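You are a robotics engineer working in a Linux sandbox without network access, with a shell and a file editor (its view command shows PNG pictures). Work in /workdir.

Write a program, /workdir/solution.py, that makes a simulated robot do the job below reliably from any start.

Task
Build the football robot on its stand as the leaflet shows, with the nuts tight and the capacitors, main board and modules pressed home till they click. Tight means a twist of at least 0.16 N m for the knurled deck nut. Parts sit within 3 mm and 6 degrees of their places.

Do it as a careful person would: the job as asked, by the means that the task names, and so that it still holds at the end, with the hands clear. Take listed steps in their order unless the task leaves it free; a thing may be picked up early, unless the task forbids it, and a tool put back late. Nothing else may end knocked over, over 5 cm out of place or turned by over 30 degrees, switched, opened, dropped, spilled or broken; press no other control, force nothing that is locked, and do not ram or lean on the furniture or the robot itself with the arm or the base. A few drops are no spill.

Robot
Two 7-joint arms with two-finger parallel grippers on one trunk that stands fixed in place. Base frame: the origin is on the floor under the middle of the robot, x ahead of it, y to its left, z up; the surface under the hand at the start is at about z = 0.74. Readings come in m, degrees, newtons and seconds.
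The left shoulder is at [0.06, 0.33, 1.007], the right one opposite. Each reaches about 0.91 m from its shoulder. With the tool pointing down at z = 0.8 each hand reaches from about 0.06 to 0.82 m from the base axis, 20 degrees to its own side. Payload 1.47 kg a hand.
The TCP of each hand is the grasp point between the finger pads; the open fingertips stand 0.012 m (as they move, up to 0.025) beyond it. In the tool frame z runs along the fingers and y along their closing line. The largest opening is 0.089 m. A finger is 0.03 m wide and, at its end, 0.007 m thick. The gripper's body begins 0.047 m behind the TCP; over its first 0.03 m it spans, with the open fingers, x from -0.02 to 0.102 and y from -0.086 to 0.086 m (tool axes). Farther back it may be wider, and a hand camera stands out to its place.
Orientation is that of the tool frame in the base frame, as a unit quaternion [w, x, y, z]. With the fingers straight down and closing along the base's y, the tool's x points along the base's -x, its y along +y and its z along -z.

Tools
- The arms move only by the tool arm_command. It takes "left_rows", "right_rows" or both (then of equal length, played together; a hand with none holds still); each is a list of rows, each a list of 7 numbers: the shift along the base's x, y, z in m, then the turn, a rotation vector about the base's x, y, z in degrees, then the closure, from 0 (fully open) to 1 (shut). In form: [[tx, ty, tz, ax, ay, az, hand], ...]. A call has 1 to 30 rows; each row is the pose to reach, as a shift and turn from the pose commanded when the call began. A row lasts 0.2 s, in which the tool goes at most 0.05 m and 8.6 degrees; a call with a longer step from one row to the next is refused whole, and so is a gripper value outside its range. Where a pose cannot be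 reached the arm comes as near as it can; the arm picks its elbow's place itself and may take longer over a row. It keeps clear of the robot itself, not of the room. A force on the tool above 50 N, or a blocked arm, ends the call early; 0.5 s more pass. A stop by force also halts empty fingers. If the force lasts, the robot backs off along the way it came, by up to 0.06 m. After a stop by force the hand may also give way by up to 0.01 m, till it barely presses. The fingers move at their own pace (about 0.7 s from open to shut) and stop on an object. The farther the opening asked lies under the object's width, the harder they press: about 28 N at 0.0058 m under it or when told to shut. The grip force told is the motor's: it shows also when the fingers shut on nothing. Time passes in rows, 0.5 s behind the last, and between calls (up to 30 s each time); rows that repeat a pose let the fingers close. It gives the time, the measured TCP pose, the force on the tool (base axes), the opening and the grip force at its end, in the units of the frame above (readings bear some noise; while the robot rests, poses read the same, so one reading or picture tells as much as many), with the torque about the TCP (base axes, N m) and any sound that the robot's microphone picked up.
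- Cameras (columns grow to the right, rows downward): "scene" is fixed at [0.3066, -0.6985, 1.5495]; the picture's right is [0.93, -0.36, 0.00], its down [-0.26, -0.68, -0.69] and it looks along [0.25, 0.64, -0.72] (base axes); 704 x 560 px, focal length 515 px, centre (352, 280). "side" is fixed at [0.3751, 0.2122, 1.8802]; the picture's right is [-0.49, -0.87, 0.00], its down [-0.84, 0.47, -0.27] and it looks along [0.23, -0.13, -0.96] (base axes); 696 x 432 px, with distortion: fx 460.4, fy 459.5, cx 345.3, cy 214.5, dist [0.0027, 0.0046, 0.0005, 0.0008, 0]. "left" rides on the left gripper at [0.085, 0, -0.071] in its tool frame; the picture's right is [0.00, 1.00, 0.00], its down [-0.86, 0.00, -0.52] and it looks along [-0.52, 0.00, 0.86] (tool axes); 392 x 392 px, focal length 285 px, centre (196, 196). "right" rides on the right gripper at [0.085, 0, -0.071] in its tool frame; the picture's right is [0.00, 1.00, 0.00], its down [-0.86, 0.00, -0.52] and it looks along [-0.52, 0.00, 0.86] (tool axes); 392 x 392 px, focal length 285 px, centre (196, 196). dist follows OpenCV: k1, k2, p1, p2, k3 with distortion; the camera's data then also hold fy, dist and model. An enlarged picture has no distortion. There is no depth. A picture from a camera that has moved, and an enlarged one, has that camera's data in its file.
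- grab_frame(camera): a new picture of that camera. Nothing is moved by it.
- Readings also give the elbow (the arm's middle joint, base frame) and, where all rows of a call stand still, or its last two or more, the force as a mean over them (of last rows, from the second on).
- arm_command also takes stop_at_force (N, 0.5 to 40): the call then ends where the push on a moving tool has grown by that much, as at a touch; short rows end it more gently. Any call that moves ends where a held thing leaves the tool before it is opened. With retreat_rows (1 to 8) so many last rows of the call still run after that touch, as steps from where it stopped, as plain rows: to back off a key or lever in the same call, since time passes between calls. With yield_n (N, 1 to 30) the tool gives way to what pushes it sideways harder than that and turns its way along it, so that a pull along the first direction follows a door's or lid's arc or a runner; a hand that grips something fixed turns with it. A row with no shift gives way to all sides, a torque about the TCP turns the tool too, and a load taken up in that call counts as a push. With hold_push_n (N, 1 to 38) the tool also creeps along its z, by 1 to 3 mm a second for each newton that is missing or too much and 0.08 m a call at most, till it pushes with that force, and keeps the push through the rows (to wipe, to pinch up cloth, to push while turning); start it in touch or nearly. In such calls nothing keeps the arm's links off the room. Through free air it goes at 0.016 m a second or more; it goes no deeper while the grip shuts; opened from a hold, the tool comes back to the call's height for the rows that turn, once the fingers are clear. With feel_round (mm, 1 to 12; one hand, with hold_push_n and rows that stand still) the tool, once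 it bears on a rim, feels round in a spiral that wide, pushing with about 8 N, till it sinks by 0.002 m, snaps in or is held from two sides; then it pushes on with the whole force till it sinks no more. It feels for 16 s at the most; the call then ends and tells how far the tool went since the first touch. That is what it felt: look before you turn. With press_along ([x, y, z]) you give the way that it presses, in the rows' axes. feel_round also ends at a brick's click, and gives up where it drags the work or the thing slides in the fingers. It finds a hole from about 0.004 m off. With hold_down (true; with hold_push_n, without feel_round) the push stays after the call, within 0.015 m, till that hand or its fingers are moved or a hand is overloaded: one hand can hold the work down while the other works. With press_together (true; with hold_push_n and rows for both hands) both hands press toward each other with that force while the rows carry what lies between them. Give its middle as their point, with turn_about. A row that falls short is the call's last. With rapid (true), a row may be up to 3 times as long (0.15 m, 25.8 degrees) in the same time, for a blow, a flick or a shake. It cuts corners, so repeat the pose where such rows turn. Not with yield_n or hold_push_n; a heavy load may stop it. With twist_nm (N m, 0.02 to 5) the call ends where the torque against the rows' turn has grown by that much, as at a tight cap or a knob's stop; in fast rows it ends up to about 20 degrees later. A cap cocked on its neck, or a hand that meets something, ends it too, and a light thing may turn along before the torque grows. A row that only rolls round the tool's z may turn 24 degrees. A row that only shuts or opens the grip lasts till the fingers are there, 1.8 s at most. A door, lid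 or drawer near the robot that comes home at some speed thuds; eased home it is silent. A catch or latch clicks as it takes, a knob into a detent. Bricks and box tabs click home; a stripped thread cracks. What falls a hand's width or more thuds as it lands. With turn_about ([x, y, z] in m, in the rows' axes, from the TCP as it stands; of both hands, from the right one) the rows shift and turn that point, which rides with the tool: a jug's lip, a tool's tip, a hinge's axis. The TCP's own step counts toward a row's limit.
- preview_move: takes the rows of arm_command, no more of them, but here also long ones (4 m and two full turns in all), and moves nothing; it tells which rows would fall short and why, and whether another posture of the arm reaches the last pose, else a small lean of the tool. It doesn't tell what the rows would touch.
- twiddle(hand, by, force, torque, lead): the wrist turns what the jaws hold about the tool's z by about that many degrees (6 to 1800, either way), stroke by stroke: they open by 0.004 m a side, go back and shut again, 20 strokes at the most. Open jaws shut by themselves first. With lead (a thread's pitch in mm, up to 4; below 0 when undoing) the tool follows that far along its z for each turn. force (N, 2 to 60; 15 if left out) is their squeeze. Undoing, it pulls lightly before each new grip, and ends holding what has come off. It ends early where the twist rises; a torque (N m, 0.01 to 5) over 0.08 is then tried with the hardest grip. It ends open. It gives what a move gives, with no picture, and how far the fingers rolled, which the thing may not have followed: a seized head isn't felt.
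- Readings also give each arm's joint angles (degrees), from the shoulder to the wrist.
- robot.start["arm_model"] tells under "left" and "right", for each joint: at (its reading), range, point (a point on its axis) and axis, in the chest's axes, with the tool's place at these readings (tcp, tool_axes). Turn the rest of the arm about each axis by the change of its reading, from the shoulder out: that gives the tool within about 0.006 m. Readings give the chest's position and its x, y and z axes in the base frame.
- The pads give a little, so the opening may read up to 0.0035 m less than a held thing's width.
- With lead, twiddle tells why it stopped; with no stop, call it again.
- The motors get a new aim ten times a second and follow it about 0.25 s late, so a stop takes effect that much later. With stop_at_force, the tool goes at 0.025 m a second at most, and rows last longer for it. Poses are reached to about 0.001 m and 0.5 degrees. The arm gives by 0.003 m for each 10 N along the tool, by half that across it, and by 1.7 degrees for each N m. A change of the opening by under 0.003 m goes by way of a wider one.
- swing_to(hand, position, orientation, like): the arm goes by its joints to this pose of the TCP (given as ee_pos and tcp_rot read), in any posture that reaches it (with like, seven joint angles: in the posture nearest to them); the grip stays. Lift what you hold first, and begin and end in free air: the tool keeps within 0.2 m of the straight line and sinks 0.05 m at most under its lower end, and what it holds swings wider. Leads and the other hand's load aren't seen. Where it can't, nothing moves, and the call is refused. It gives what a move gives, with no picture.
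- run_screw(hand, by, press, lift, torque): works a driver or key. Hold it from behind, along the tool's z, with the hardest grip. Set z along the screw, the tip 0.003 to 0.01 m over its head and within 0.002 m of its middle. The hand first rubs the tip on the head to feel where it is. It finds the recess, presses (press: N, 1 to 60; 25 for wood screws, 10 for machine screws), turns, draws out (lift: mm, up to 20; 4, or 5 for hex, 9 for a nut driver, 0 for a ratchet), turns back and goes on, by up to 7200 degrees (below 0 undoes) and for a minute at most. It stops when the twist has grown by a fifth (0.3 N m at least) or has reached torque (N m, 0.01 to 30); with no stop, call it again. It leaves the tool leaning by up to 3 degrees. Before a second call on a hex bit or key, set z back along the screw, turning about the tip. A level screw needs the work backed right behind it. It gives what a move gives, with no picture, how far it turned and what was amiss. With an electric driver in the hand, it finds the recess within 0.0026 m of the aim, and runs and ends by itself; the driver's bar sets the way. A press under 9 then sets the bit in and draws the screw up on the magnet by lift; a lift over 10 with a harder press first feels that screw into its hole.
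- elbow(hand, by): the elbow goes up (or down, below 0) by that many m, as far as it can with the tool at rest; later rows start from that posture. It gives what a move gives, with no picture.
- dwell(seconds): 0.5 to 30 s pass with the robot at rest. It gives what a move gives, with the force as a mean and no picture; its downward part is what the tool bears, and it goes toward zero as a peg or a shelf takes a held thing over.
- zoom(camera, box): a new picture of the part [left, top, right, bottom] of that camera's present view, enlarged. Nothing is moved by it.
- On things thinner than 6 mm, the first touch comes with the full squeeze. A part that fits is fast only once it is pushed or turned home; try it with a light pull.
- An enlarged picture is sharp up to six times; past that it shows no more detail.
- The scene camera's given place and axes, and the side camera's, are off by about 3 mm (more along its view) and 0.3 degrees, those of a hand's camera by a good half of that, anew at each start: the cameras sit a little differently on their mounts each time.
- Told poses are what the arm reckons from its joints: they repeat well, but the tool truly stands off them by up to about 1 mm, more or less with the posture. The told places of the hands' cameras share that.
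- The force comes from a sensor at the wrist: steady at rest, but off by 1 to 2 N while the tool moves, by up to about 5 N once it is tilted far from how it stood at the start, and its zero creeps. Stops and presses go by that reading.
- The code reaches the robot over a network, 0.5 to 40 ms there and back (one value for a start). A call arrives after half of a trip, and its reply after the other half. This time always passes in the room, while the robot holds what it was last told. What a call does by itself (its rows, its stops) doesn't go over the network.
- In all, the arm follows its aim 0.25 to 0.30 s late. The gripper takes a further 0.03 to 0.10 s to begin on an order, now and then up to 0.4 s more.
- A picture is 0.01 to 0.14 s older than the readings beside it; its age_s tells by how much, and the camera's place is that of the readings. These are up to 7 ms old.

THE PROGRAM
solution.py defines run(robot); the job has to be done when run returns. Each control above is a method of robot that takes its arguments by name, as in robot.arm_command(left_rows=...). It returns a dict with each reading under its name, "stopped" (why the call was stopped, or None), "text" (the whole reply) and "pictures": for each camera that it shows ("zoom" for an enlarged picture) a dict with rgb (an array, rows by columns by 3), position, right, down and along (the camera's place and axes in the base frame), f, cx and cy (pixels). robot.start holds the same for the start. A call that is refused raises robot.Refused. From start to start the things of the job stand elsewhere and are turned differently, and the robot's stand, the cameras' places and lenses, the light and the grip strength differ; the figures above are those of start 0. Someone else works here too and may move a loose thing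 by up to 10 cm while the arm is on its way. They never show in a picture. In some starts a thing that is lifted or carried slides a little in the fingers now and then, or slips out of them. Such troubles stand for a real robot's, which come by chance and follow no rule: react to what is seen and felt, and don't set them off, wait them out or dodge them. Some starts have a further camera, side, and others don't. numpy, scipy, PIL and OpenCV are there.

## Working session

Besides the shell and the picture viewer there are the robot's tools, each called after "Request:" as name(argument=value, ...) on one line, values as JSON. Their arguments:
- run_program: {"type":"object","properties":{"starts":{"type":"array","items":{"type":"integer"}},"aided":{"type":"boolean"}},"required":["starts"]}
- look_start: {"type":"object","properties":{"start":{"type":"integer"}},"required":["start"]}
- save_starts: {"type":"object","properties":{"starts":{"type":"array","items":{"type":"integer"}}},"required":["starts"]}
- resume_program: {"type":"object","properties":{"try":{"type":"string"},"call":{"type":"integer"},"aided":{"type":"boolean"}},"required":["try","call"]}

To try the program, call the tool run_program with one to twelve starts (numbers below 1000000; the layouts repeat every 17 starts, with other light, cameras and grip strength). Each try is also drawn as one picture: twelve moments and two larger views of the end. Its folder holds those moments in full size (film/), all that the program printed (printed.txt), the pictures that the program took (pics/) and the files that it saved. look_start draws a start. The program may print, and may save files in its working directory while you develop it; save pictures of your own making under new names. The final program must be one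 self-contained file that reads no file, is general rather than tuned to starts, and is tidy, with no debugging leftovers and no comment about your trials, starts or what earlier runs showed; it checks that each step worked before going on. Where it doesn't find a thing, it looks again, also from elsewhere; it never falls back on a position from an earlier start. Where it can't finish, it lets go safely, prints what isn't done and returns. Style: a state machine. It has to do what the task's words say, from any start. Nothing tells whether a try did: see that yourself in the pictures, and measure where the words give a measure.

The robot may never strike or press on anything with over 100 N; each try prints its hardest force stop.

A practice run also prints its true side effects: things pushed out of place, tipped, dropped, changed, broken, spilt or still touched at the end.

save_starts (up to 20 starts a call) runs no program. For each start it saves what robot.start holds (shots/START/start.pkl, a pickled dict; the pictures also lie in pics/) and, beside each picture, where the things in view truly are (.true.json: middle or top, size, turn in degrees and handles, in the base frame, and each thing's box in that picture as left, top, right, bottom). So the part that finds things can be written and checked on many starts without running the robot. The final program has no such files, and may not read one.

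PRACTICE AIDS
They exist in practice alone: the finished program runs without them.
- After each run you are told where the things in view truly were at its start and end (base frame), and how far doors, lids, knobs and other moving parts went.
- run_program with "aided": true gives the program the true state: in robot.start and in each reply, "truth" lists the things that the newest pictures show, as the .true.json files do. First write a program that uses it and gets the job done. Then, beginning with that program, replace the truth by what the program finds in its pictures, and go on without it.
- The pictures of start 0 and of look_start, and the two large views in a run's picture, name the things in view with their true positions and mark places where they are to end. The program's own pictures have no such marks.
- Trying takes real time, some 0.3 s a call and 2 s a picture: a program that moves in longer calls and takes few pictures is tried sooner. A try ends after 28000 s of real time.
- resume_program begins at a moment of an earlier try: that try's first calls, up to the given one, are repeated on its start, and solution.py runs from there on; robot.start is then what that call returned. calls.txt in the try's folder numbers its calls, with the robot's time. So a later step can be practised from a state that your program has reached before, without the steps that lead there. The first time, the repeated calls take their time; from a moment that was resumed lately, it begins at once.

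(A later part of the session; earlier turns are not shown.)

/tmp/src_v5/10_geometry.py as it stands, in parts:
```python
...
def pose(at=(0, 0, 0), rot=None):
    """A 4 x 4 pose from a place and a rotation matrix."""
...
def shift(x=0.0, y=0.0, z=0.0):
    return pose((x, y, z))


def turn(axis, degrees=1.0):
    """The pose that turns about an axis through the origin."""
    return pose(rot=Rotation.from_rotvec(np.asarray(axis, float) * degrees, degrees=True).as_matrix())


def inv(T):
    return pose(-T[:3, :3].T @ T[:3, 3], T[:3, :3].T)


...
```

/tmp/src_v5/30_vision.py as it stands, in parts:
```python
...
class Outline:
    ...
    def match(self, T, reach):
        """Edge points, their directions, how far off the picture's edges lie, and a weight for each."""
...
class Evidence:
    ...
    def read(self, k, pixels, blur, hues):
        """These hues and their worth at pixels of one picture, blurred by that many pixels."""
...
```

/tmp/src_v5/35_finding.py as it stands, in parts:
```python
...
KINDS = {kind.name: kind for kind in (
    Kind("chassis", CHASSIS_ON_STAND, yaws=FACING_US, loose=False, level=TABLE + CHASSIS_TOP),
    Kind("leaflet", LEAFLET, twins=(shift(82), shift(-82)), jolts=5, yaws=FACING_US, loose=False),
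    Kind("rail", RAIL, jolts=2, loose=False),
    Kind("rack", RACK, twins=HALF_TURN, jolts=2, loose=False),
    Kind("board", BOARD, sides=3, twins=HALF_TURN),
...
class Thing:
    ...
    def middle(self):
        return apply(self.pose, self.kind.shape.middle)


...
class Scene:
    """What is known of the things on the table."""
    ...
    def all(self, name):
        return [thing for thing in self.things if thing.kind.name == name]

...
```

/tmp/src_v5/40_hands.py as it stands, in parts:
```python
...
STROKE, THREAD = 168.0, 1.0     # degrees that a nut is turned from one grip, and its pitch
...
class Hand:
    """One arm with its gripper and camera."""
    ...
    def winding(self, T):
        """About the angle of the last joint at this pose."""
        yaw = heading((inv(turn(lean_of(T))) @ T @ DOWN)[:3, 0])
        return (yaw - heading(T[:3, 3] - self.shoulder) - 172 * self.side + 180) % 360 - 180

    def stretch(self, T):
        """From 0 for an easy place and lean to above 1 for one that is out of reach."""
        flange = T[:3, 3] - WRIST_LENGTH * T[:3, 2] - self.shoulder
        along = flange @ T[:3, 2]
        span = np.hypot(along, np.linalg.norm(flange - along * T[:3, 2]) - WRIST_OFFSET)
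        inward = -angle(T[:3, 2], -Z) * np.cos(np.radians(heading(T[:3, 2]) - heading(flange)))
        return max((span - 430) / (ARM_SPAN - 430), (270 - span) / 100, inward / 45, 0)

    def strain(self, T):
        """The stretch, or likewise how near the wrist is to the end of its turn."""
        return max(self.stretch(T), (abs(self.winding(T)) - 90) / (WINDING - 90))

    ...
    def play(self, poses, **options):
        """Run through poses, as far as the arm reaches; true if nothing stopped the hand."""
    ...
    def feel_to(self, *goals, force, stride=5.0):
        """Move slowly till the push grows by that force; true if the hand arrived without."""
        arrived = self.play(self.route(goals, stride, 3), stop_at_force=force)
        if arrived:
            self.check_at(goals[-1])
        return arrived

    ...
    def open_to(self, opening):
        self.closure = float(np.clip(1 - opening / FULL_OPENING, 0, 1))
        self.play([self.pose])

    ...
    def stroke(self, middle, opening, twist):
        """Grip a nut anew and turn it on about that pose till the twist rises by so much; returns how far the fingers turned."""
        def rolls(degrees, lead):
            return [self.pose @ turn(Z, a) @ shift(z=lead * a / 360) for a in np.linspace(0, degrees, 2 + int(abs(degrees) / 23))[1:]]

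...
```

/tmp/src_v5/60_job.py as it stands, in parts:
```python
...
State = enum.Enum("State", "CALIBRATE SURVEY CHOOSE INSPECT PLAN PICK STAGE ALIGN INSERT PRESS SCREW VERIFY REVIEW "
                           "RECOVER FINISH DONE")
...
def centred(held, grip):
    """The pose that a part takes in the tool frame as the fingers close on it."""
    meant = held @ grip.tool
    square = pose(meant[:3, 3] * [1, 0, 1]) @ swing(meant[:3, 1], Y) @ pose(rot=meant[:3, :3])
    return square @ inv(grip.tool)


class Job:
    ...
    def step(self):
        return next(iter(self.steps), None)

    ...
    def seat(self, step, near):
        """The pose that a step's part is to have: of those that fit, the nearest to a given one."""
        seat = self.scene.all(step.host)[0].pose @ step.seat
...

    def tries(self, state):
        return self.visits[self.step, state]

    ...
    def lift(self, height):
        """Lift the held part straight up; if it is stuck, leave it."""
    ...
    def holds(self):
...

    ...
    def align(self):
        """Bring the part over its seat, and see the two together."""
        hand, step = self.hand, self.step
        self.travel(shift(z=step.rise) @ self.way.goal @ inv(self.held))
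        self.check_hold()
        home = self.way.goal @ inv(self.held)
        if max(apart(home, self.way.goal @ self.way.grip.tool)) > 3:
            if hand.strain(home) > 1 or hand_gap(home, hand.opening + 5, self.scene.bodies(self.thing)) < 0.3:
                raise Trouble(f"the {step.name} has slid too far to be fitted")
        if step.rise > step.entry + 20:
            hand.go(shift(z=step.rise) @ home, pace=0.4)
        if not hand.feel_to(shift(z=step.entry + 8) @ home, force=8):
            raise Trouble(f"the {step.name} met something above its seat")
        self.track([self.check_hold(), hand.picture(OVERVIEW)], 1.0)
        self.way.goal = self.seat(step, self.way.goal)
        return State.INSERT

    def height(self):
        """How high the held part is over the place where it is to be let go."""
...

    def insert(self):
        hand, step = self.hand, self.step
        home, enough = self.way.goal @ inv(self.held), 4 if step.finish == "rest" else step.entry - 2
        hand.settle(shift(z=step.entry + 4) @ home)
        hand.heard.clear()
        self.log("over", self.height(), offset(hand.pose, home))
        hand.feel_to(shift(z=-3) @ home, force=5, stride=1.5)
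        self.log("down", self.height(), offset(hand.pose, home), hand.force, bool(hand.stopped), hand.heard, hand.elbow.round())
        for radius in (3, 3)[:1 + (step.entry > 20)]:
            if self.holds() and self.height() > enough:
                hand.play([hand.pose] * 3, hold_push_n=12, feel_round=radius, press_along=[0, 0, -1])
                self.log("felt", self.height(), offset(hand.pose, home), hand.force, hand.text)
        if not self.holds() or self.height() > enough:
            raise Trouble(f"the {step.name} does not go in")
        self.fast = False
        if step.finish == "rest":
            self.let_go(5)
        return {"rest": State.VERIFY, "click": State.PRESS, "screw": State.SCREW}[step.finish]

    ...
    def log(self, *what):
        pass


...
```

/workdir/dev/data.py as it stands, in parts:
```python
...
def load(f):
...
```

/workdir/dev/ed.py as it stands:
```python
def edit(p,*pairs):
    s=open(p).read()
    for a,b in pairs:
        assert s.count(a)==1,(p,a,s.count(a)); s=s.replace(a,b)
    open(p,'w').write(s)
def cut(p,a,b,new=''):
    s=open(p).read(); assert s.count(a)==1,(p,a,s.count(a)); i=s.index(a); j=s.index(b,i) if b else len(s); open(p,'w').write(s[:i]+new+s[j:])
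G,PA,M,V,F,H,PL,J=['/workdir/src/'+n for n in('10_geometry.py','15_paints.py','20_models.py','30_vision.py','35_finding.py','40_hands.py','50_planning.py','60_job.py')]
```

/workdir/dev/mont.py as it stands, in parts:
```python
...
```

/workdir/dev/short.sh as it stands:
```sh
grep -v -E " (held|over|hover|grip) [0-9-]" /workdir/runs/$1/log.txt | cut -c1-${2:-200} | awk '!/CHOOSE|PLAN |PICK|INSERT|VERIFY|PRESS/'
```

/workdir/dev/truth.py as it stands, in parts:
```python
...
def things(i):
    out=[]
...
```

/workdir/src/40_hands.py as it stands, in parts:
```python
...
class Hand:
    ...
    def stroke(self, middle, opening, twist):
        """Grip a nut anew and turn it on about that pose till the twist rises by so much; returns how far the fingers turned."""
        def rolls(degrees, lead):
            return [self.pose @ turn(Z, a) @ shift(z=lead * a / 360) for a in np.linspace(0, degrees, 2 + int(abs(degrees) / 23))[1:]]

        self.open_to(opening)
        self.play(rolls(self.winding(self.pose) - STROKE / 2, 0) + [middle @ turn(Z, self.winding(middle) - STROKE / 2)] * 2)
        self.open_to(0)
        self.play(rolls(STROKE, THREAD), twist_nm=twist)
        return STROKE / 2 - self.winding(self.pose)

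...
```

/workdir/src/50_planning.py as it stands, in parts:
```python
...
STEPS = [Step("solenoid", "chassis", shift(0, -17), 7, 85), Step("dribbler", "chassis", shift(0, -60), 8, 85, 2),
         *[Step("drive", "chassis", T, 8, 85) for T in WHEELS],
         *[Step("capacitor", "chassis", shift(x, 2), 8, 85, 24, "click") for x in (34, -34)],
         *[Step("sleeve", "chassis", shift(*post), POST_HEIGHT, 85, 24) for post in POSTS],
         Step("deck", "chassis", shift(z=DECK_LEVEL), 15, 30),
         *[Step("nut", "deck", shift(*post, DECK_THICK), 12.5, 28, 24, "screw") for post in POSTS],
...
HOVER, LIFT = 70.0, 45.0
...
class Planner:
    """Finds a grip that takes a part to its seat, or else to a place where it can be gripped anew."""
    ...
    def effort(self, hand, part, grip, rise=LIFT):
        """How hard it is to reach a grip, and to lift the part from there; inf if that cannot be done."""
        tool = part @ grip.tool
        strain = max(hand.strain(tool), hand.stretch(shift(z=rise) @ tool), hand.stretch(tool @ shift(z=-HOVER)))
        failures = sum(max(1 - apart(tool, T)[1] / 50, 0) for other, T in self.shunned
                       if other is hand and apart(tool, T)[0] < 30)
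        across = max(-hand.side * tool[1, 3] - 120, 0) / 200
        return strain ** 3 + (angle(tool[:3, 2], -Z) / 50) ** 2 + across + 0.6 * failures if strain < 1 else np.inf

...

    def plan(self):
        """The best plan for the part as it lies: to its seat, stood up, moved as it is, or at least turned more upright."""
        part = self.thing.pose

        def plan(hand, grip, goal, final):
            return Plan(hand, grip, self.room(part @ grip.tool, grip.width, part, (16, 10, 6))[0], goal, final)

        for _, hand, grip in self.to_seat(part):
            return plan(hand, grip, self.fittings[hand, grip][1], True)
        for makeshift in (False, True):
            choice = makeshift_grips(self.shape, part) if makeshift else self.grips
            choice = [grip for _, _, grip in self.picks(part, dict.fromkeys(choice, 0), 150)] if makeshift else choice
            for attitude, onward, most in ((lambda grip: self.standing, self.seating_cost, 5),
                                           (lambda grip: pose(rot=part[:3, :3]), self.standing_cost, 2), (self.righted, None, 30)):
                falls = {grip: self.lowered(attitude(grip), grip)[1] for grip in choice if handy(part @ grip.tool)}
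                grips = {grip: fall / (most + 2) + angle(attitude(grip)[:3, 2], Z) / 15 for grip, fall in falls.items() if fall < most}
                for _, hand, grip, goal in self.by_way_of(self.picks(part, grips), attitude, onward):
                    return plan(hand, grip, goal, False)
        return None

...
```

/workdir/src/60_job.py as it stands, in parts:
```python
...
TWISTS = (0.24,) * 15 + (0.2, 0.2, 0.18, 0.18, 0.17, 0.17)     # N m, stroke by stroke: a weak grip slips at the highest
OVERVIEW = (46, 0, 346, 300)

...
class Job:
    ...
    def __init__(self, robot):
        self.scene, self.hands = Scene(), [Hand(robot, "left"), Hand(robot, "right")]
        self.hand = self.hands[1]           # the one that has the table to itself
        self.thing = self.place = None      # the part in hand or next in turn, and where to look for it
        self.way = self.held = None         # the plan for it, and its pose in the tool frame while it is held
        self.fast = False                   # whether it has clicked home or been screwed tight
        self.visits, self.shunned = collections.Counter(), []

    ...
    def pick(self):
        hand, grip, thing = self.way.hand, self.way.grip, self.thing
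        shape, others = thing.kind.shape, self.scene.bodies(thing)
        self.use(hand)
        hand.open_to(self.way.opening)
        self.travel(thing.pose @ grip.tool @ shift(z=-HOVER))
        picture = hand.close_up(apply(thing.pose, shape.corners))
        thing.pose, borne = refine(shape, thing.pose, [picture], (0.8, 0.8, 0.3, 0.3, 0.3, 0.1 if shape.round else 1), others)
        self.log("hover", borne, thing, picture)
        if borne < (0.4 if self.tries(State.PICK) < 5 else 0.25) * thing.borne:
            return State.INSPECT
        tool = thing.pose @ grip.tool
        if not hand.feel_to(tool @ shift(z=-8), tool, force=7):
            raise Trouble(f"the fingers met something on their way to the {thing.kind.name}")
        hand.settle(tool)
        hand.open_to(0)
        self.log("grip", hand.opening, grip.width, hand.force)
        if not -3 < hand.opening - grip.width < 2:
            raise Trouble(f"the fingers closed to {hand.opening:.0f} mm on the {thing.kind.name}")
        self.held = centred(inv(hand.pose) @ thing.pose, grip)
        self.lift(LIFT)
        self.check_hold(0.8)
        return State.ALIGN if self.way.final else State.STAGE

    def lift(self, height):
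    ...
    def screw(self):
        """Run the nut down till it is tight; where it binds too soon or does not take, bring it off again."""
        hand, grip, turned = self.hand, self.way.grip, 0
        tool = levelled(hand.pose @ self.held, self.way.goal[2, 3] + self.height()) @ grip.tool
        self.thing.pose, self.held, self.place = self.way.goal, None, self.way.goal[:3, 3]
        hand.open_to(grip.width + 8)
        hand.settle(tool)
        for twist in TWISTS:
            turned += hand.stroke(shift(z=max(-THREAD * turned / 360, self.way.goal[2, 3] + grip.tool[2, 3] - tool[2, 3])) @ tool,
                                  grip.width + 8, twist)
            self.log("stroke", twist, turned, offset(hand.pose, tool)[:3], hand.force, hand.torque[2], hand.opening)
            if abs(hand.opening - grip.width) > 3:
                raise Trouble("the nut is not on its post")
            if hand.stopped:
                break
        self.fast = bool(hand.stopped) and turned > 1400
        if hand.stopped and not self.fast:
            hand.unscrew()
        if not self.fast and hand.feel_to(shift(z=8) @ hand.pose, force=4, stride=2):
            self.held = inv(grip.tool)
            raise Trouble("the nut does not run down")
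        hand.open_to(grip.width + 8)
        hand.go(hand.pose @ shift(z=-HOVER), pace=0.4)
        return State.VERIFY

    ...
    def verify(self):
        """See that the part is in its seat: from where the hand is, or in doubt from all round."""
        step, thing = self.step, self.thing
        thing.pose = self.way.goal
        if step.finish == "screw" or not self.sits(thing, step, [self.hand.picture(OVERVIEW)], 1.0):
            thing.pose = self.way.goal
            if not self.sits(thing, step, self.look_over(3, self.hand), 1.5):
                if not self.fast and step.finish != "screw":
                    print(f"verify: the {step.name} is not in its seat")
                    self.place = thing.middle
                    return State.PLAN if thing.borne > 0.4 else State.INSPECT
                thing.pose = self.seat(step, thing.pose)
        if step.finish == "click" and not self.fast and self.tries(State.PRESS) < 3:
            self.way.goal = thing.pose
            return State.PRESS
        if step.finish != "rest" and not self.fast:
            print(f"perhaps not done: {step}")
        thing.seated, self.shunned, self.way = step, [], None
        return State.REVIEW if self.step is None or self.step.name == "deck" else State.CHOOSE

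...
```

```bash
cd /workdir; grep -h "^    chassis" runs/02[0-9]*/log.txt runs/01[0-9]*/log.txt 2>/dev/null | awk '{print}' | sort -u | awk 'NR%3==0' | head -40; grep -n "POSTS\|WHEELS" src/20_models.py | head -4
```

```text
    chassis 1.37 leaflet 1.37 rack 1.47 rail 1.35 board 1.64 dribbler 1.64 deck 1.68 sleeve 1.72 sleeve 1.53 sleeve 1.50 gyro 1.73 radio 1.68 battery 1.53 drive 1.69 drive 1.68 drive 1.67 drive 1.52 capacitor 1.51 capacitor 1.49 nut 1.69 nut 1.66 solenoid 1.37 MISSING ['nut']
    chassis 1.42 leaflet 1.32 rack 1.47 rail 1.43 board 1.73 dribbler 1.64 solenoid 1.48 deck 1.75 sleeve 1.77 sleeve 1.74 sleeve 1.72 gyro 1.72 radio 1.71 battery 1.60 drive 1.68 drive 1.67 drive 1.65 drive 1.42 capacitor 1.51 capacitor 1.47 nut 1.69 nut 1.68 nut 1.49 MISSING []
    chassis 1.45 leaflet 1.39 rack 1.48 rail 1.30 board 1.56 dribbler 1.72 solenoid 1.41 deck 1.63 sleeve 1.65 sleeve 1.62 sleeve 1.54 gyro 1.78 radio 1.81 drive 1.66 drive 1.54 drive 1.54 drive 1.52 capacitor 1.56 nut 1.66 battery 1.44 capacitor 1.37 nut 1.29 nut 1.26 MISSING []
    chassis 1.46 leaflet 1.36 rail 1.16 rack 1.36 board 1.63 dribbler 1.68 solenoid 1.43 deck 1.61 sleeve 1.67 sleeve 1.66 sleeve 1.63 gyro 1.68 radio 1.73 battery 1.42 drive 1.59 drive 1.58 drive 1.57 drive 1.56 capacitor 1.59 capacitor 1.57 nut 1.74 nut 1.55 MISSING ['nut']
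    chassis 1.49 leaflet 1.29 rack 1.49 rail 1.42 board 1.60 dribbler 1.71 solenoid 1.51 deck 1.51 sleeve 1.73 sleeve 1.66 sleeve 1.53 gyro 1.77 radio 1.77 battery 1.54 drive 1.59 drive 1.58 drive 1.55 drive 1.51 capacitor 1.54 capacitor 1.52 nut 1.55 nut 1.53 nut 1.45 MISSING []
    chassis 1.49 leaflet 1.35 rail 1.46 rack 1.46 board 1.69 dribbler 1.67 solenoid 1.59 deck 1.66 sleeve 1.68 sleeve 1.64 sleeve 1.59 gyro 1.82 radio 1.74 drive 1.63 drive 1.63 capacitor 1.58 capacitor 1.52 nut 1.72 nut 1.71 nut 1.22 drive 1.17 battery 1.01 drive 0.99 MISSING []
    chassis 1.49 rail 1.46 rack 1.46 solenoid 1.39 dribbler 1.63 drive 1.58 drive 1.56 drive 1.52 drive 1.50 capacitor 1.70 capacitor 1.70 sleeve 1.82 sleeve 1.77 sleeve 1.80 deck 1.60 nut 1.66 nut 1.50 nut 1.68 board 1.39 gyro 1.80 radio 1.79 leaflet 1.32 battery 1.58 MISSING []
    chassis 1.54 leaflet 1.35 rack 1.46 rail 1.30 board 1.65 dribbler 1.73 solenoid 1.45 deck 1.65 sleeve 1.66 sleeve 1.66 sleeve 1.49 gyro 1.81 radio 1.77 battery 1.45 drive 1.66 drive 1.64 drive 1.59 drive 1.50 capacitor 1.63 capacitor 1.59 nut 1.51 nut 1.48 nut 1.19 MISSING []
    chassis 1.54 leaflet 1.37 rack 1.47 rail 1.42 capacitor 1.61 solenoid 1.50 gyro 1.82 radio 1.77 deck 1.72 board 1.71 sleeve 1.68 sleeve 1.68 sleeve 1.67 battery 1.58 capacitor 1.54 drive 1.56 drive 1.55 drive 1.53 drive 1.50 nut 1.29 nut 1.29 nut 1.18 dribbler 1.00 MISSING []
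    chassis 1.55 leaflet 1.41 rack 1.49 rail 1.35 board 1.69 dribbler 1.75 solenoid 1.61 deck 1.64 sleeve 1.80 sleeve 1.75 sleeve 1.68 gyro 1.88 radio 1.84 drive 1.68 drive 1.66 drive 1.65 drive 1.65 capacitor 1.64 capacitor 1.64 nut 1.75 nut 1.65 nut 1.41 battery 1.55 MISSING []
    chassis [ 534.75 -103.56  768.  ] -90.2606512121569
    chassis [ 535.52 -100.31  768.29] -90.0795523400565
    chassis [534.19 -50.9  768.  ] -90.73044805448193
    chassis [534.44 -49.77 768.  ] -89.83316137779154
    chassis [534.66 -49.7  768.03] -89.94246198626465
    chassis [535.04 -50.09 768.  ] -90.03567531369403
    chassis [535.29 -50.31 768.  ] -89.77955511448204
    chassis [535.41  47.99 768.  ] -90.43152581315438
    chassis [535.95 -51.73 768.  ] -90.21003797997456
    chassis [536.23  49.42 768.  ] -89.57717800372824
    chassis [536.43 -52.25 768.  ] -91.03344791552905
    chassis [584.06 -51.96 767.39] -89.85450395771123
    chassis [584.56  -0.71 768.  ] -89.65055492605553
    chassis [584.77  -0.81 768.  ] -89.64269667126659
    chassis [585.15  49.96 768.  ] -89.8694649184092
    chassis [634.51 100.84 768.  ] -91.34710514734354
    chassis [635.14 -50.43 768.  ] -89.79021936750745
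    chassis [635.78   0.16 768.  ] -89.83734782749372
7:POSTS, POST_HEIGHT = ((0, 25), (76, 10), (-76, 10)), 73.0
8:WHEELS = [turn(Z, a - 90) @ shift(58.15) for a in (136, -136, 59, -59)]
23:    solids += [rod(Z, (x, y, 0), 5.9, (0, POST_HEIGHT), "metal", 0.5) for x, y in POSTS]
24:    pins = [(32, -60, 0), (-32, -60, 0)] + [apply(T, (0, y, 0)) for T in WHEELS for y in (12, -12)]
```

```bash
cd /workdir; cp -r src /tmp/src_v6a; cat > /tmp/e1.py <<'EOF'
exec(open('/workdir/dev/ed.py').read())
edit(H,
('''        def rolls(degrees, lead):
            return [self.pose @ turn(Z, a) @ shift(z=lead * a / 360) for a in np.linspace(0, degrees, 2 + int(abs(degrees) / 23))[1:]]

        self.open_to(opening)
        self.play(rolls(self.winding(self.pose) - STROKE / 2, 0) + [middle @ turn(Z, self.winding(middle) - STROKE / 2)] * 2)
        self.open_to(0)
        self.play(rolls(STROKE, THREAD), twist_nm=twist)
''','''        def roll(degrees, lead, *then, **options):
            self.aim, angles = self.pose, np.linspace(0, degrees, 2 + int(abs(degrees) / 23))[1:]
            self.play([*(self.pose @ turn(Z, a) @ shift(z=lead * a / 360) for a in angles), *then], **options)

        start = middle @ turn(Z, self.winding(middle) - STROKE / 2)
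        self.open_to(opening)
        roll(self.winding(self.pose) - STROKE / 2, 0, start, start)
        self.open_to(0)
        roll(STROKE, THREAD, twist_nm=twist)
'''))
edit(PL,
('''max(hand.strain(tool), hand.stretch(shift(z=rise) @ tool), hand.stretch(tool @ shift(z=-HOVER)))''',
 '''max(hand.strain(tool), *(0.93 * hand.stretch(T) for T in (shift(z=rise) @ tool, tool @ shift(z=-HOVER))))'''))
edit(J,
('''OVERVIEW = (46''','''NUT_RUN = 6.0       # how far a nut runs down its post
OVERVIEW = (46'''),
('''        self.fast = False                   # whether it has clicked home or been screwed tight
''','''        self.fast, self.turned = False, 0   # whether it has clicked home or been screwed tight, and how far it has been turned
'''),
('''    def plan(self):
        if self.thing.kind.shape.round:
''','''    def on_post(self):
        """Whether the part in turn is a nut that already stands on its post, and so must not be pulled."""
        away = self.thing.middle - self.seat(self.step, np.eye(4))[:3, 3]
        return self.step.finish == "screw" and np.hypot(*away[:2]) < 6 and away[2] > -5

    def plan(self):
        if self.on_post():
            level = self.seat(self.step, np.eye(4))[2, 3] + max(NUT_RUN - THREAD * self.turned / 360, 0)
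            self.thing.pose = shift(*self.thing.middle[:2], level)
        elif self.thing.kind.shape.round:
'''),
('''        self.held = centred(inv(hand.pose) @ thing.pose, grip)
        self.lift(LIFT)
''','''        self.held = centred(inv(hand.pose) @ thing.pose, grip)
        if self.way.final and self.on_post():
            return State.SCREW
        self.lift(LIFT)
'''),
('''        if not self.hand.feel_to(shift(z=height) @ start, force=min(5 + self.tries(State.RECOVER), 14) if on_robot else 14) \\
                and self.holds():
            self.hand.feel_to(start, force=18)
''','''        force, stride = (min(5 + self.tries(State.RECOVER), 9), 2) if on_robot else (14, 5)
        if not self.hand.feel_to(shift(z=height) @ start, force=force, stride=stride) and self.holds():
            self.hand.feel_to(start, force=18, stride=stride)
'''),
('''        self.fast = False
        if step.finish == "rest":''','''        self.fast, self.turned = False, 0
        if step.finish == "rest":'''),
('''        hand, grip, turned = self.hand, self.way.grip, 0
''','''        hand, grip = self.hand, self.way.grip
'''),
('''            turned += hand.stroke(shift(z=max(-THREAD * turned / 360, self.way.goal[2, 3] + grip.tool[2, 3] - tool[2, 3])) @ tool,
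                                  grip.width + 8, twist)
            self.log("stroke", twist, turned,''','''            degrees = hand.stroke(tool, grip.width + 8, twist)
            self.turned += degrees
            tool[:2, 3] = (tool[:2, 3] + hand.pose[:2, 3]) / 2
            tool[2, 3] = max(tool[2, 3] - THREAD * degrees / 360, (self.way.goal @ grip.tool)[2, 3])
            self.log("stroke", twist, self.turned,'''),
('''bool(hand.stopped) and turned > 1400''','''bool(hand.stopped) and self.turned > 1400'''),
('''force=4, stride=2):
            self.held = inv(grip.tool)''','''force=4, stride=1):
            self.held = inv(grip.tool)'''),
('''        thing.seated, self.shunned, self.way = step, [], None
''','''        thing.seated, self.shunned, self.way, self.turned = step, [], None, 0
'''))
EOF
python /tmp/e1.py; python dev/t_screw.py; grep -n "def levelled" -A6 src/*.py
```

```text
State.VERIFY True
13 (0.24, np.float64(168.0), array([0., 0., 0.])) (0.24, np.float64(2184.0), array([0., 0., 0.])) 55
State.VERIFY False
21 (0.24, np.float64(168.0), array([0., 0., 0.])) (0.17, np.float64(3528.0), array([ 0.  ,  0.  , -0.47])) 88
{'hand': 'right', 'by': -1800, 'lead': -1.0, 'force': 30, 'torque': 0.5}
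trouble the nut does not run down True
4 (0.24, np.float64(168.0), array([0., 0., 0.])) (0.24, np.float64(609.0), array([0., 0., 0.])) 20
src/10_geometry.py:83:def levelled(T, height):
src/10_geometry.py-84-    return shift(*T[:2, 3], height) @ turn(Z, heading(T[:3, 0]))
src/10_geometry.py-85-
src/10_geometry.py-86-
src/10_geometry.py-87-def arc(radius, start, stop, count):
src/10_geometry.py-88-    a = np.radians(np.linspace(start, stop, count))
src/10_geometry.py-89-    return radius * np.c_[np.cos(a), np.sin(a)]
```

```bash
cd /workdir; cat > dev/t_fit.py <<'EOF'
exec(open('/workdir/dev/data.py').read())
class R: start=pickle.load(open('/workdir/shots/0/start.pkl','rb'))
hands=[Hand(R,'left'),Hand(R,'right')]
print(hands[0].shoulder,hands[1].shoulder)
for x,y in eval(sys.argv[1]):
    sc=Scene(); sc.things=[Thing(KINDS['chassis'],shift(x,y,768)@turn(Z,-90))]; line=f'{x},{y}:'
    for step in STEPS:
        th=Thing(KINDS[step.name],shift(450,300,740)); sc.things.append(th)
        P=Planner(sc,hands,th,step,()); F=P.fittings
        if F:
            (h,g),(c,seat)=min(F.items(),key=lambda kv:kv[1][0]+kv[0][1].flaw); T=seat@g.tool
            line+=f" {step.name[:3]} {''.join(sorted({k[0].name[0] for k in F}))} {h.strain(T):.2f}/{max(h.stretch(shift(z=step.rise)@T),h.stretch(T@shift(z=-HOVER))):.2f};"
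        else: line+=f' {step.name} NONE;'
        th.pose=sc.all(step.host)[0].pose@step.seat; th.seated=step
    print(line,flush=True)
EOF
time python dev/t_fit.py "[(635,0),(645,0),(635,50),(635,-100),(535,0),(535,100),(525,-110)]"; python - <<'EOF'
import pickle,glob,numpy as np
for f in sorted(glob.glob('/workdir/shots/*/start.pkl'))[:20]:
    d=pickle.load(open(f,'rb')); print(f.split('/')[-2],np.round(d['chest position'],4),np.round(d['chest axes'][0],4),end=' | ')
EOF
```

```text
[  60.07  329.99 1007.  ] [  59.93 -330.01 1007.  ]
635,0: sol lr 0.72/0.78; dri lr 0.55/0.64; dri r 0.91/0.98; dri l 0.91/0.98; dri lr 0.51/0.59; dri lr 0.51/0.59; cap lr 0.74/0.82; cap lr 0.74/0.82; sle lr 0.92/1.00; sle lr 0.68/0.77; sle lr 0.68/0.77; dec lr 0.70/0.78; nut lr 0.93/1.01; nut r 0.70/0.78; nut l 0.70/0.78; boa lr 0.72/0.81; gyr lr 0.64/0.73; rad lr 0.64/0.73; bat lr 0.88/0.98;
645,0: sol lr 0.76/0.82; dri lr 0.59/0.68; dri r 0.96/1.03; dri l 0.96/1.02; dri lr 0.55/0.63; dri lr 0.55/0.63; cap lr 0.78/0.86; cap lr 0.78/0.86; sle lr 0.68/0.75; sle lr 0.73/0.81; sle lr 0.73/0.81; dec lr 0.75/0.82; nut lr 0.98/1.05; nut r 0.75/0.82; nut l 0.75/0.82; boa lr 0.76/0.85; gyr lr 0.68/0.77; rad lr 0.68/0.77; bat lr 0.93/1.02;
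635,50: sol lr 0.60/0.66; dri lr 0.43/0.52; dri lr 0.76/0.82; dri l 0.82/0.89; dri lr 0.63/0.70; dri lr 0.40/0.49; cap lr 0.78/0.86; cap l 0.63/0.72; sle lr 0.80/0.89; sle lr 0.79/0.87; sle lr 0.59/0.68; dec lr 0.59/0.67; nut l 0.82/0.90; nut lr 0.81/0.88; nut l 0.61/0.69; boa lr 0.60/0.69; gyr lr 0.68/0.77; rad lr 0.53/0.62; bat lr 0.77/0.87;
635,-100: sol lr 0.50/0.56; dri lr 0.32/0.41; dri r 0.74/0.81; dri lr 0.90/0.97; dri lr 0.32/0.41; dri lr 0.55/0.63; cap r 0.54/0.63; cap lr 0.67/0.75; sle lr 0.71/0.79; sle r 0.52/0.61; sle lr 0.80/0.88; dec lr 0.48/0.57; nut r 0.72/0.80; nut r 0.54/0.62; nut lr 0.81/0.89; boa r 0.50/0.59; gyr r 0.44/0.54; rad lr 0.56/0.66; bat lr 0.93/1.03;
535,0: sol lr 0.30/0.37; dri lr 0.15/0.25; dri lr 0.46/0.55; dri lr 0.46/0.55; dri lr 0.07/0.17; dri lr 0.07/0.17; cap lr 0.30/0.40; cap lr 0.30/0.40; sle lr 0.49/0.58; sle lr 0.24/0.34; sle lr 0.24/0.34; dec lr 0.29/0.39; nut lr 0.51/0.60; nut lr 0.26/0.35; nut lr 0.26/0.35; boa lr 0.31/0.41; gyr lr 0.22/0.33; rad lr 0.22/0.33; bat lr 0.70/0.81;
535,100: sol lr 0.04/0.12; dri lr 0.00/0.00; dri lr 0.45/0.53; dri l 0.26/0.35; dri lr 0.12/0.21; dri lr 0.00/0.00; cap lr 0.22/0.33; cap lr 0.08/0.19; sle lr 0.25/0.35; sle lr 0.36/0.46; sle lr 0.07/0.16; dec lr 0.04/0.14; nut lr 0.27/0.36; nut lr 0.38/0.47; nut l 0.07/0.17; boa lr 0.05/0.17; gyr lr 0.13/0.24; rad lr 0.00/0.10; bat lr 0.52/0.59;
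525,-110: sol lr 0.00/0.06; dri lr 0.00/0.00; dri r 0.20/0.29; dri lr 0.39/0.47; dri lr 0.00/0.00; dri lr 0.05/0.15; cap lr 0.02/0.13; cap lr 0.16/0.26; sle lr 0.19/0.29; sle lr 0.00/0.10; sle lr 0.30/0.40; dec lr 0.00/0.07; nut lr 0.21/0.30; nut r 0.01/0.11; nut lr 0.32/0.41; boa lr 0.00/0.11; gyr lr 0.00/0.04; rad lr 0.07/0.18; bat lr 0.41/0.53;
0 [0.    0.    1.007] [ 1.e+00 -2.e-04  0.e+00] | 1 [1.0000e-04 1.0000e-04 1.0069e+00] [1. 0. 0.] | 10 [-1.000e-04  1.000e-04  1.007e+00] [ 1.e+00 -2.e-04  0.e+00] | 11 [-1.0000e-04  0.0000e+00  1.0071e+00] [ 1.e+00 -2.e-04  0.e+00] | 12 [-1.000e-04  2.000e-04  1.007e+00] [ 1.e+00 -2.e-04  0.e+00] | 13 [-1.0000e-04 -1.0000e-04  1.0071e+00] [ 1.e+00 -2.e-04  0.e+00] | 14 [-0.     0.     1.007] [ 1.e+00 -2.e-04  0.e+00] | 15 [0.0000e+00 1.0000e-04 1.0069e+00] [ 1.e+00 -2.e-04  0.e+00] | 16 [-1.000e-04 -1.000e-04  1.007e+00] [ 1.e+00 -2.e-04  0.e+00] | 2 [-1.000e-04 -1.000e-04  1.007e+00] [1. 0. 0.] | 3 [-1.000e-04 -1.000e-04  1.007e+00] [ 1.e+00 -2.e-04  0.e+00] | 4 [-1.0000e-04 -1.0000e-04  1.0068e+00] [ 1.e+00 -2.e-04  0.e+00] | 5 [-1.0000e-04  1.0000e-04  1.0068e+00] [ 1.e+00 -2.e-04  0.e+00] | 6 [0.0000e+00 1.0000e-04 1.0069e+00] [ 1.e+00 -2.e-04  0.e+00] | 7 [-1.0000e-04 -1.0000e-04  1.0071e+00] [ 1.e+00 -2.e-04  0.e+00] | 8 [-0.0000e+00  1.0000e-04  1.0071e+00] [ 1.e+00 -2.e-04  0.e+00] | 9 [-1.000e-04 -0.000e+00  1.007e+00] [ 1.e+00 -2.e-04  0.e+00] | 
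real	0m20.301s
user	0m20.179s
sys	0m0.112s
```

```bash
cd /workdir; python - <<'EOF'
import glob,re,numpy as np,collections
D=collections.defaultdict(list)
for f in sorted(glob.glob('runs/02[0-5]_*/log.txt')):
    st=None
    for l in open(f):
        m=re.match(r'\d+ ([A-Z]+) (\w*)',l)
        if m: st=m.groups()
        m=re.match(r'\s+(\d+) (chassis|deck|board) (\d\.\d+) \[(.*)\]',l)
        if m:
            v=np.array(m[4].split(),float)
            D[m[2],st[0],st[1]].append((float(m[3]),np.linalg.norm(v[:2]),abs(v[5]),f.split('/')[1],m[1]))
for k,v in D.items():
    a=np.array([x[:3] for x in v]); w=min(v)
    print(k,len(v),'borne min/5%/med',np.round(np.percentile(a[:,0],[0,5,50]),2),'shift max',a[:,1].max().round(1),'spin',a[:,2].max().round(1),w[3:])
EOF
cat src/30_vision.py | sed -n 1,400p | grep -n "def refine" -A62
```

```text
('chassis', 'REVIEW', 'solenoid') 17 borne min/5%/med [0.37 0.42 0.55] shift max 2.1 spin 0.3 ('022_start11', '49')
('chassis', 'ALIGN', 'solenoid') 18 borne min/5%/med [0.44 0.45 0.46] shift max 1.2 spin 0.1 ('022_start10', '72')
('chassis', 'ALIGN', 'dribbler') 15 borne min/5%/med [0.41 0.42 0.46] shift max 1.4 spin 0.6 ('022_start11', '103')
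('chassis', 'ALIGN', 'drive') 60 borne min/5%/med [0.36 0.37 0.45] shift max 1.6 spin 0.4 ('025_start33', '307')
('chassis', 'ALIGN', 'capacitor') 29 borne min/5%/med [0.4  0.44 0.5 ] shift max 2.8 spin 0.5 ('025_start30', '380')
('chassis', 'ALIGN', 'sleeve') 42 borne min/5%/med [0.36 0.4  0.47] shift max 1.8 spin 0.2 ('025_start32', '442')
('chassis', 'REVIEW', 'deck') 14 borne min/5%/med [0.3  0.31 0.39] shift max 1.9 spin 0.4 ('022_start6', '580')
('chassis', 'ALIGN', 'deck') 14 borne min/5%/med [0.   0.   0.21] shift max 0.4 spin 0.2 ('022_start11', '531')
('deck', 'ALIGN', 'nut') 47 borne min/5%/med [0.08 0.12 0.65] shift max 2.0 spin 1.6 ('025_start34', '1133')
('deck', 'VERIFY', 'nut') 36 borne min/5%/med [0.37 0.5  0.68] shift max 2.6 spin 1.4 ('025_start31', '1143')
('deck', 'ALIGN', 'board') 11 borne min/5%/med [0.51 0.56 0.7 ] shift max 1.1 spin 0.8 ('025_start31', '1167')
('deck', 'ALIGN', 'gyro') 11 borne min/5%/med [0.58 0.59 0.62] shift max 1.3 spin 0.9 ('022_start11', '780')
('board', 'ALIGN', 'gyro') 11 borne min/5%/med [0.54 0.55 0.6 ] shift max 1.2 spin 0.4 ('025_start31', '1199')
('deck', 'ALIGN', 'radio') 28 borne min/5%/med [0.24 0.27 0.62] shift max 1.3 spin 1.1 ('025_start31', '1458')
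('board', 'ALIGN', 'radio') 28 borne min/5%/med [0.2  0.21 0.45] shift max 1.0 spin 0.3 ('025_start31', '1458')
('deck', 'ALIGN', 'battery') 10 borne min/5%/med [0.63 0.63 0.66] shift max 1.2 spin 0.7 ('025_start32', '998')
('board', 'ALIGN', 'battery') 10 borne min/5%/med [0.31 0.31 0.39] shift max 0.6 spin 0.2 ('025_start29', '963')
('deck', 'REVIEW', '') 10 borne min/5%/med [0.49 0.5  0.6 ] shift max 1.5 spin 0.3 ('022_start11', '854')
('board', 'REVIEW', '') 10 borne min/5%/med [0.33 0.33 0.38] shift max 0.7 spin 0.2 ('022_start11', '854')
('deck', 'REVIEW', 'nut') 2 borne min/5%/med [0.16 0.18 0.33] shift max 2.6 spin 0.9 ('022_start2', '956')
('chassis', 'REVIEW', 'drive') 1 borne min/5%/med [0.42 0.42 0.42] shift max 1.2 spin 0.2 ('022_start6', '172')
('deck', 'REVIEW', 'battery') 1 borne min/5%/med [0.57 0.57 0.57] shift max 1.1 spin 0.5 ('022_start6', '887')
('board', 'REVIEW', 'battery') 1 borne min/5%/med [0.36 0.36 0.36] shift max 0.1 spin 0.1 ('022_start6', '887')
('chassis', 'REVIEW', 'dribbler') 5 borne min/5%/med [0.44 0.44 0.45] shift max 0.9 spin 0.2 ('022_start7', '326')
157:def refine(shape, T, pictures, sigma, others=(), pivot=None):
158-    """Fit a placed shape to the edges in pictures.
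159-
160-    sigma: how far T may be off, as three shifts and three turns in the pivot's frame, or else about the shape's middle.
161-    Returns the pose and the share of its edges that the pictures bear out.
162-    """
163-    sigma, rng = np.array(sigma, float), np.random.default_rng(0)
164-    start = pivot = pose(apply(T, shape.middle)) if pivot is None else pivot
165-    to_shape, into_axes = inv(pivot) @ T, np.kron(np.eye(2), pivot[:3, :3])
166-    wide = np.clip(2 * max(sigma[:3].max(), np.radians(sigma[3:].max()) * shape.radius * 0.7), 1.5, 7)
167-    seen = outlines(pictures, shape, T, others)
168-    if seen:
169-        tables = []
170-        for outline in seen:
171-            points, out, offsets, strength = outline.profiles(T, wide)
172-            strength = ndimage.gaussian_filter1d(strength, max(wide / 12 / (offsets[1] - offsets[0]), 0.3))
173-            strength[:, [0, -1]] = 0
174-            few = slice(None, None, 1 + len(points) // 400)
175-            tables.append((levers(points, out, pivot)[few] @ into_axes, offsets, strength[few], outline.weight[few]))
176-        pivot = nudge(pivot, into_axes @ best_step(tables, 0, sigma, rng))
177-    for turn_number, reach in enumerate((wide / 3, wide / 4, wide / 6, 0.8, 0.7, 0.7)):
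178-        reach, T = max(reach, 0.7), pivot @ to_shape
179-        if turn_number in (0, 3):
180-            seen = outlines(pictures, shape, T, others)
181-        normal, pull = np.diag(sigma ** -2), -(offset(pivot, start) @ into_axes) / sigma ** 2
182-        for outline in seen:
183-            points, out, found, weight = outline.match(T, reach)
184-            weight = weight * (1 + (found / max(0.35 * reach, outline.grain)) ** 2) ** -2 / (0.4 + outline.grain) ** 2
185-            lever = levers(points, out, pivot) @ into_axes
186-            normal, pull = normal + lever.T @ (lever * weight[:, None]), pull + lever.T @ (weight * found)
187-        pivot = nudge(pivot, into_axes @ np.linalg.solve(normal, pull))
188-    return pivot @ to_shape, support(seen, pivot @ to_shape)
189-
190-
191-def support(seen, T):
192-    """The share of outlines that lies on edges of the pictures."""
193-    borne = expected = 0.0
194-    for outline in seen:
195-        _, _, found, weight = outline.match(T, 0.7)
196-        borne += weight @ (np.abs(found) < 0.3 + outline.grain)
197-        expected += outline.weight.sum()
198-    return borne / (expected + 3)
199-
200-
201-# ---------------------------------------------------------------- search by colour
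202-
203-def sphere_points(count):
204-    z = spread(-1, 1, 2 / count)
205-    a = np.arange(len(z)) * np.pi * (3 - np.sqrt(5))
206-    return np.c_[np.sqrt(1 - z * z) * np.cos(a), np.sqrt(1 - z * z) * np.sin(a), z]
207-
208-
209-VIEW_DIRECTIONS = sphere_points(150)
210-SIDES_UP = np.array([T[:3, :3] for T in (np.eye(4), turn(Y, -90), turn(X, 180), turn(Y, 90), turn(X, 90), turn(X, -90))])
211-
212-
213-@functools.lru_cache(None)
214-def looks(shape):
215-    """Blurred hue patterns of a shape from every direction: per level of detail the blur, points and hues."""
216-    size, pitch, distance = 60, shape.radius / 25, 20 * shape.radius
217-    pixels, levels = np.indices((size, size)).T, {4: [], 2: []}
218-    for direction in VIEW_DIRECTIONS:
219-        eye = shape.middle + distance * direction
```

```bash
cd /workdir; bash dev/short.sh 025_start31 150 | awk '$1>=1100 || $1=="!"' | sed -n 1,400p | grep -n "" | sed -n '/ 11[0-9][0-9] /,$p' | grep -v "stroke" | head -90
```

```text
89:      ! 1134 stopped in row 3 (right hand): the torque grew by the amount asked; the commanded pose is now the measured one
91:     1143 deck 0.37 [ 0.55  2.57  0.64 -0.4   0.47 -1.28]
92:     1143 sits nut 0.69 [-1.46  0.87  5.24  0.81 -0.33 -0.  ]
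93:1143 INSPECT board t3169 r2572 tangle 47 16
94:    [600. 356. 756.] merit 1.49 borne 0.57 
95:    left w22.1 lean 0>0 tilt 0>0 open 38 final True goal [507. -45. 828.]
96:1161 ALIGN board t3198 r2613 tangle 21 24
97:     1167 deck 0.51 [ 0.12  0.38  0.31 -0.12  1.23  0.46]
98:     1171 down 4.65 [-0.11 -0.27  4.65  0.06 -0.06 -0.01] [ 0.3 -0.2  1. ] True [] [ 217.  239. 1243.]
99:      ! 1172 heard: snap
100:     1172 pressed 3.35 [0.4 0.2 0.5]  ['heard: snap']
101:     1175 sits board 0.58 [ 0.35 -0.75  2.47  1.11 -1.03 -0.13]
102:1175 INSPECT gyro t3231 r2637 tangle 24 24
103:    [ 442. -360.  749.] merit 1.79 borne 0.77 
104:    right w22.8 lean 0>0 tilt 0>0 open 39 final True goal [507. -79. 842.]
105:1193 ALIGN gyro t3263 r2681 tangle 21 36
106:     1199 deck 0.60 [-1.24 -0.21  0.16 -0.3   0.31  0.9 ]
107:     1199 board 0.54 [-0.34 -0.19  0.33 -0.    0.   -0.16]
108:     1203 down 7.08 [-0.05  0.25  7.08  0.   -0.07 -0.07] [ 0.6 -0.1  0.8] True [] [ 151. -247. 1278.]
109:      ! 1204 heard: snap
110:      ! 1204 stopped in row 3 (right hand): it sank and bears again, or is held from two sides; the commanded pose is now the measured one
111:     1204 felt 2.77 [ 0.15  0.05  2.78  0.49 -0.07  0.25] [-1.14 -1.04  7.46] the right tool went since the first touch: [0.0001, -0.0001, -0.0035]
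112:     1204 pressed 2.77 [-1.14 -1.04  7.46]  ['heard: snap']
113:     1207 sits gyro 0.78 [ 0.05 -1.27  0.91 -0.47  0.02  0.23]
114:1207 INSPECT radio t3298 r2700 tangle 21 52
115:    [ 378. -273.  749.] merit 1.82 borne 0.79 
116:    right w25.8 lean 1>0 tilt 1>0 open 42 final True goal [507. -14. 842.]
117:1224 ALIGN radio t3326 r2735 tangle 21 18
118:     1231 deck 0.63 [ 0.33 -1.24  0.1   0.29  0.26  0.27]
119:     1231 board 0.38 [-0.01 -0.85  0.46  0.03  0.01 -0.05]
120:     1235 down 7.46 [0.21 0.85 7.46 0.02 0.04 0.25] [ 1.9  3.3 -1. ] True [] [ 180. -242. 1265.]
121:      ! 1236 heard: snap
122:      ! 1236 stopped in row 3 (right hand): it sank and bears again, or is held from two sides; the commanded pose is now the measured one
123:     1236 felt 4.57 [ 0.21  0.95  4.56 -0.23 -0.04  0.25] [-0.66  1.85  6.19] the right tool went since the first touch: [0.0001, 0.0002, -0.0024]
124:     1236 trouble the radio does not go in
125:1236 RECOVER radio t3368 r2753 tangle 21 37
126:      ! 1238 heard: pop
127:      ! 1240 heard: snap
128:     1241 trouble the radio does not come up
129:1241 RECOVER radio t3385 r2759 tangle 21 36
130:1242 INSPECT radio t3385 r2760 tangle 21 36
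131:    [508. -13. 857.] merit 1.65 borne 0.71 
132:    left w25.8 lean 1>0 tilt 1>0 open 42 final True goal [507. -16. 842.]
133:      ! 1259 heard: pop
134:     1262 trouble the radio does not come up
135:1262 RECOVER radio t3441 r2803 tangle 24 41
136:      ! swing 1265 left [-18.4, -28.1, -9.2, 124.5, -4.2, 83.2, -46.1]
137:1265 INSPECT radio t3449 r2810 tangle 18 41
138:    [509. -14. 858.] merit 1.59 borne 0.63 
139:    right w25.8 lean 0>0 tilt 0>0 open 42 final True goal [507. -16. 842.]
140:1284 ALIGN radio t3494 r2856 tangle 32 42
141:     1290 deck 0.41 [-0.02  0.05  0.   -0.06  0.01 -0.39]
142:     1290 board 0.31 [-0.    0.14  0.16  0.    0.01 -0.08]
143:     1294 down 10.28 [ 0.38 -0.37 10.28 -0.02  0.07 -0.17] [ 0.3 -0.3  1.9] True [] [ 175. -238. 1266.]
144:      ! 1295 heard: snap
145:      ! 1295 stopped in row 3 (right hand): it sank and bears again, or is held from two sides; the commanded pose is now the measured one
146:     1295 felt 4.48 [ 0.48  1.83  4.48  0.55 -0.34  0.15] [-0.18  0.07  6.61] the right tool went since the first touch: [0.0, 0.0022, -0.0057]
147:     1295 trouble the radio does not go in
148:1295 RECOVER radio t3535 r2868 tangle 32 41
149:      ! 1297 heard: pop
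150:1297 ALIGN radio t3542 r2870 tangle 32 41
151:     1303 deck 0.50 [-1.01  0.82  0.27  1.28  0.96  0.9 ]
152:     1303 board 0.47 [-0.38  0.91  0.2   0.    0.01  0.19]
153:     1306 down 6.91 [ 0.24 -0.11  6.91 -0.17 -0.1  -0.11] [ 1.9 -0.2 -0.1] True [] [ 175. -237. 1266.]
154:      ! 1307 heard: snap
155:      ! 1307 stopped in row 3 (right hand): it sank and bears again, or is held from two sides; the commanded pose is now the measured one
156:     1307 felt 4.31 [ 0.14 -0.01  4.31 -0.01 -0.27 -0.03] [-0.01 -0.51  5.38] the right tool went since the first touch: [-0.0001, 0.0, -0.0024]
157:     1307 trouble the radio does not go in
158:1307 RECOVER radio t3575 r2880 tangle 32 41
159:      ! 1309 heard: pop
160:1309 STAGE radio t3584 r2883 tangle 32 41
161:     1312 staged [ 0.6 -0.7  0.8] 0.54
162:1314 INSPECT radio t3605 r2897 tangle 32 41
163:    [353. -49. 749.] merit 1.77 borne 0.76 
164:    left w25.8 lean 0>0 tilt 0>0 open 42 final True goal [505. -14. 842.]
165:1331 ALIGN radio t3638 r2937 tangle 37 22
166:     1337 deck 0.59 [ 0.06 -1.1   0.15  0.43  0.53  1.11]
167:     1337 board 0.26 [ 0.09 -0.22  0.21  0.   -0.   -0.04]
168:     1341 down 7.92 [ 0.47  0.65  7.92  0.7  -0.45  0.34] [ 0.7  1.  -0.7] True [] [ 190.  233. 1256.]
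169:      ! 1342 heard: snap
170:      ! 1342 stopped in row 3 (left hand): it sank and bears again, or is held from two sides; the commanded pose is now the measured one
171:     1342 felt 4.83 [ 0.27  0.75  4.82  0.7  -0.62  0.18] [-1.35  2.48  6.35] the left tool went since the first touch: [-0.0005, 0.0001, -0.0027]
172:     1342 trouble the radio does not go in
173:1342 RECOVER radio t3683 r2952 tangle 36 22
174:      ! 1344 heard: pop
175:1344 ALIGN radio t3690 r2955 tangle 36 22
176:     1350 deck 0.62 [ 0.11 -0.53  0.11  0.2   0.3   0.31]
177:     1350 board 0.38 [ 0.02 -0.68  0.35  0.02  0.   -0.17]
178:     1354 down 9.67 [ 0.71  1.11  9.67  0.02 -0.37 -0.1 ] [0.1 4.1 0.3] True [] [ 190.  233. 1257.]
179:      ! 1355 heard: snap
```

```bash
cd /workdir; cat > /tmp/e2.py <<'EOF'
exec(open('/workdir/dev/ed.py').read())
edit(J,
('''        for radius in (3, 3)[:1 + (step.entry > 20)]:
            if self.holds() and self.height() > enough:
                hand.play([hand.pose] * 3, hold_push_n=12, feel_round=radius, press_along=[0, 0, -1])
''','''        for _ in range(1 + (step.entry > 20)):
            if self.holds() and not entered():
                hand.play([hand.pose] * 3, hold_push_n=12, feel_round=3, press_along=[0, 0, -1])
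'''),
('''        if not self.holds() or self.height() > enough:
            raise''','''        if not self.holds() or not entered():
            raise'''),
('''        hand, step = self.hand, self.step
        home, enough = self.way.goal @ inv(self.held), 4 if step.finish == "rest" else step.entry - 2
''','''        def entered():
            return self.height() < (4 if step.finish == "rest" else step.entry - 2) or step.finish == "click" and hand.clicked

        hand, step, home = self.hand, self.step, self.way.goal @ inv(self.held)
'''))
EOF
python /tmp/e2.py; sed -n '/def insert/,/def press/p' src/60_job.py; cat dev/build.sh; python dev/mk.py; python -c "import ast;ast.parse(open('solution.py').read())"; python -m pyflakes solution.py 2>&1 | head
```

```text
    def insert(self):
        def entered():
            return self.height() < (4 if step.finish == "rest" else step.entry - 2) or step.finish == "click" and hand.clicked

        hand, step, home = self.hand, self.step, self.way.goal @ inv(self.held)
        hand.settle(shift(z=step.entry + 4) @ home)
        hand.heard.clear()
        self.log("over", self.height(), offset(hand.pose, home))
        hand.feel_to(shift(z=-3) @ home, force=5, stride=1.5)
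        self.log("down", self.height(), offset(hand.pose, home), hand.force, bool(hand.stopped), hand.heard, hand.elbow.round())
        for _ in range(1 + (step.entry > 20)):
            if self.holds() and not entered():
                hand.play([hand.pose] * 3, hold_push_n=12, feel_round=3, press_along=[0, 0, -1])
                self.log("felt", self.height(), offset(hand.pose, home), hand.force, hand.text)
        if not self.holds() or not entered():
            raise Trouble(f"the {step.name} does not go in")
        self.fast, self.turned = False, 0
        if step.finish == "rest":
            self.let_go(5)
        return {"rest": State.VERIFY, "click": State.PRESS, "screw": State.SCREW}[step.finish]

    def press(self):
#!/bin/bash
# usage: build.sh [extra files...]  -> solution.py = src/*.py + extras
cd /workdir; python - "$@" <<'P'
import sys,glob
parts=[open(f).read().strip('\n') for f in sorted(glob.glob('src/*.py'))+sys.argv[1:]]
open('solution.py','w').write('\n\n\n'.join(parts)+'\n')
P
python -m py_compile solution.py && wc -l solution.py
2188 solution.py
python3.13: No module named pyflakes
```

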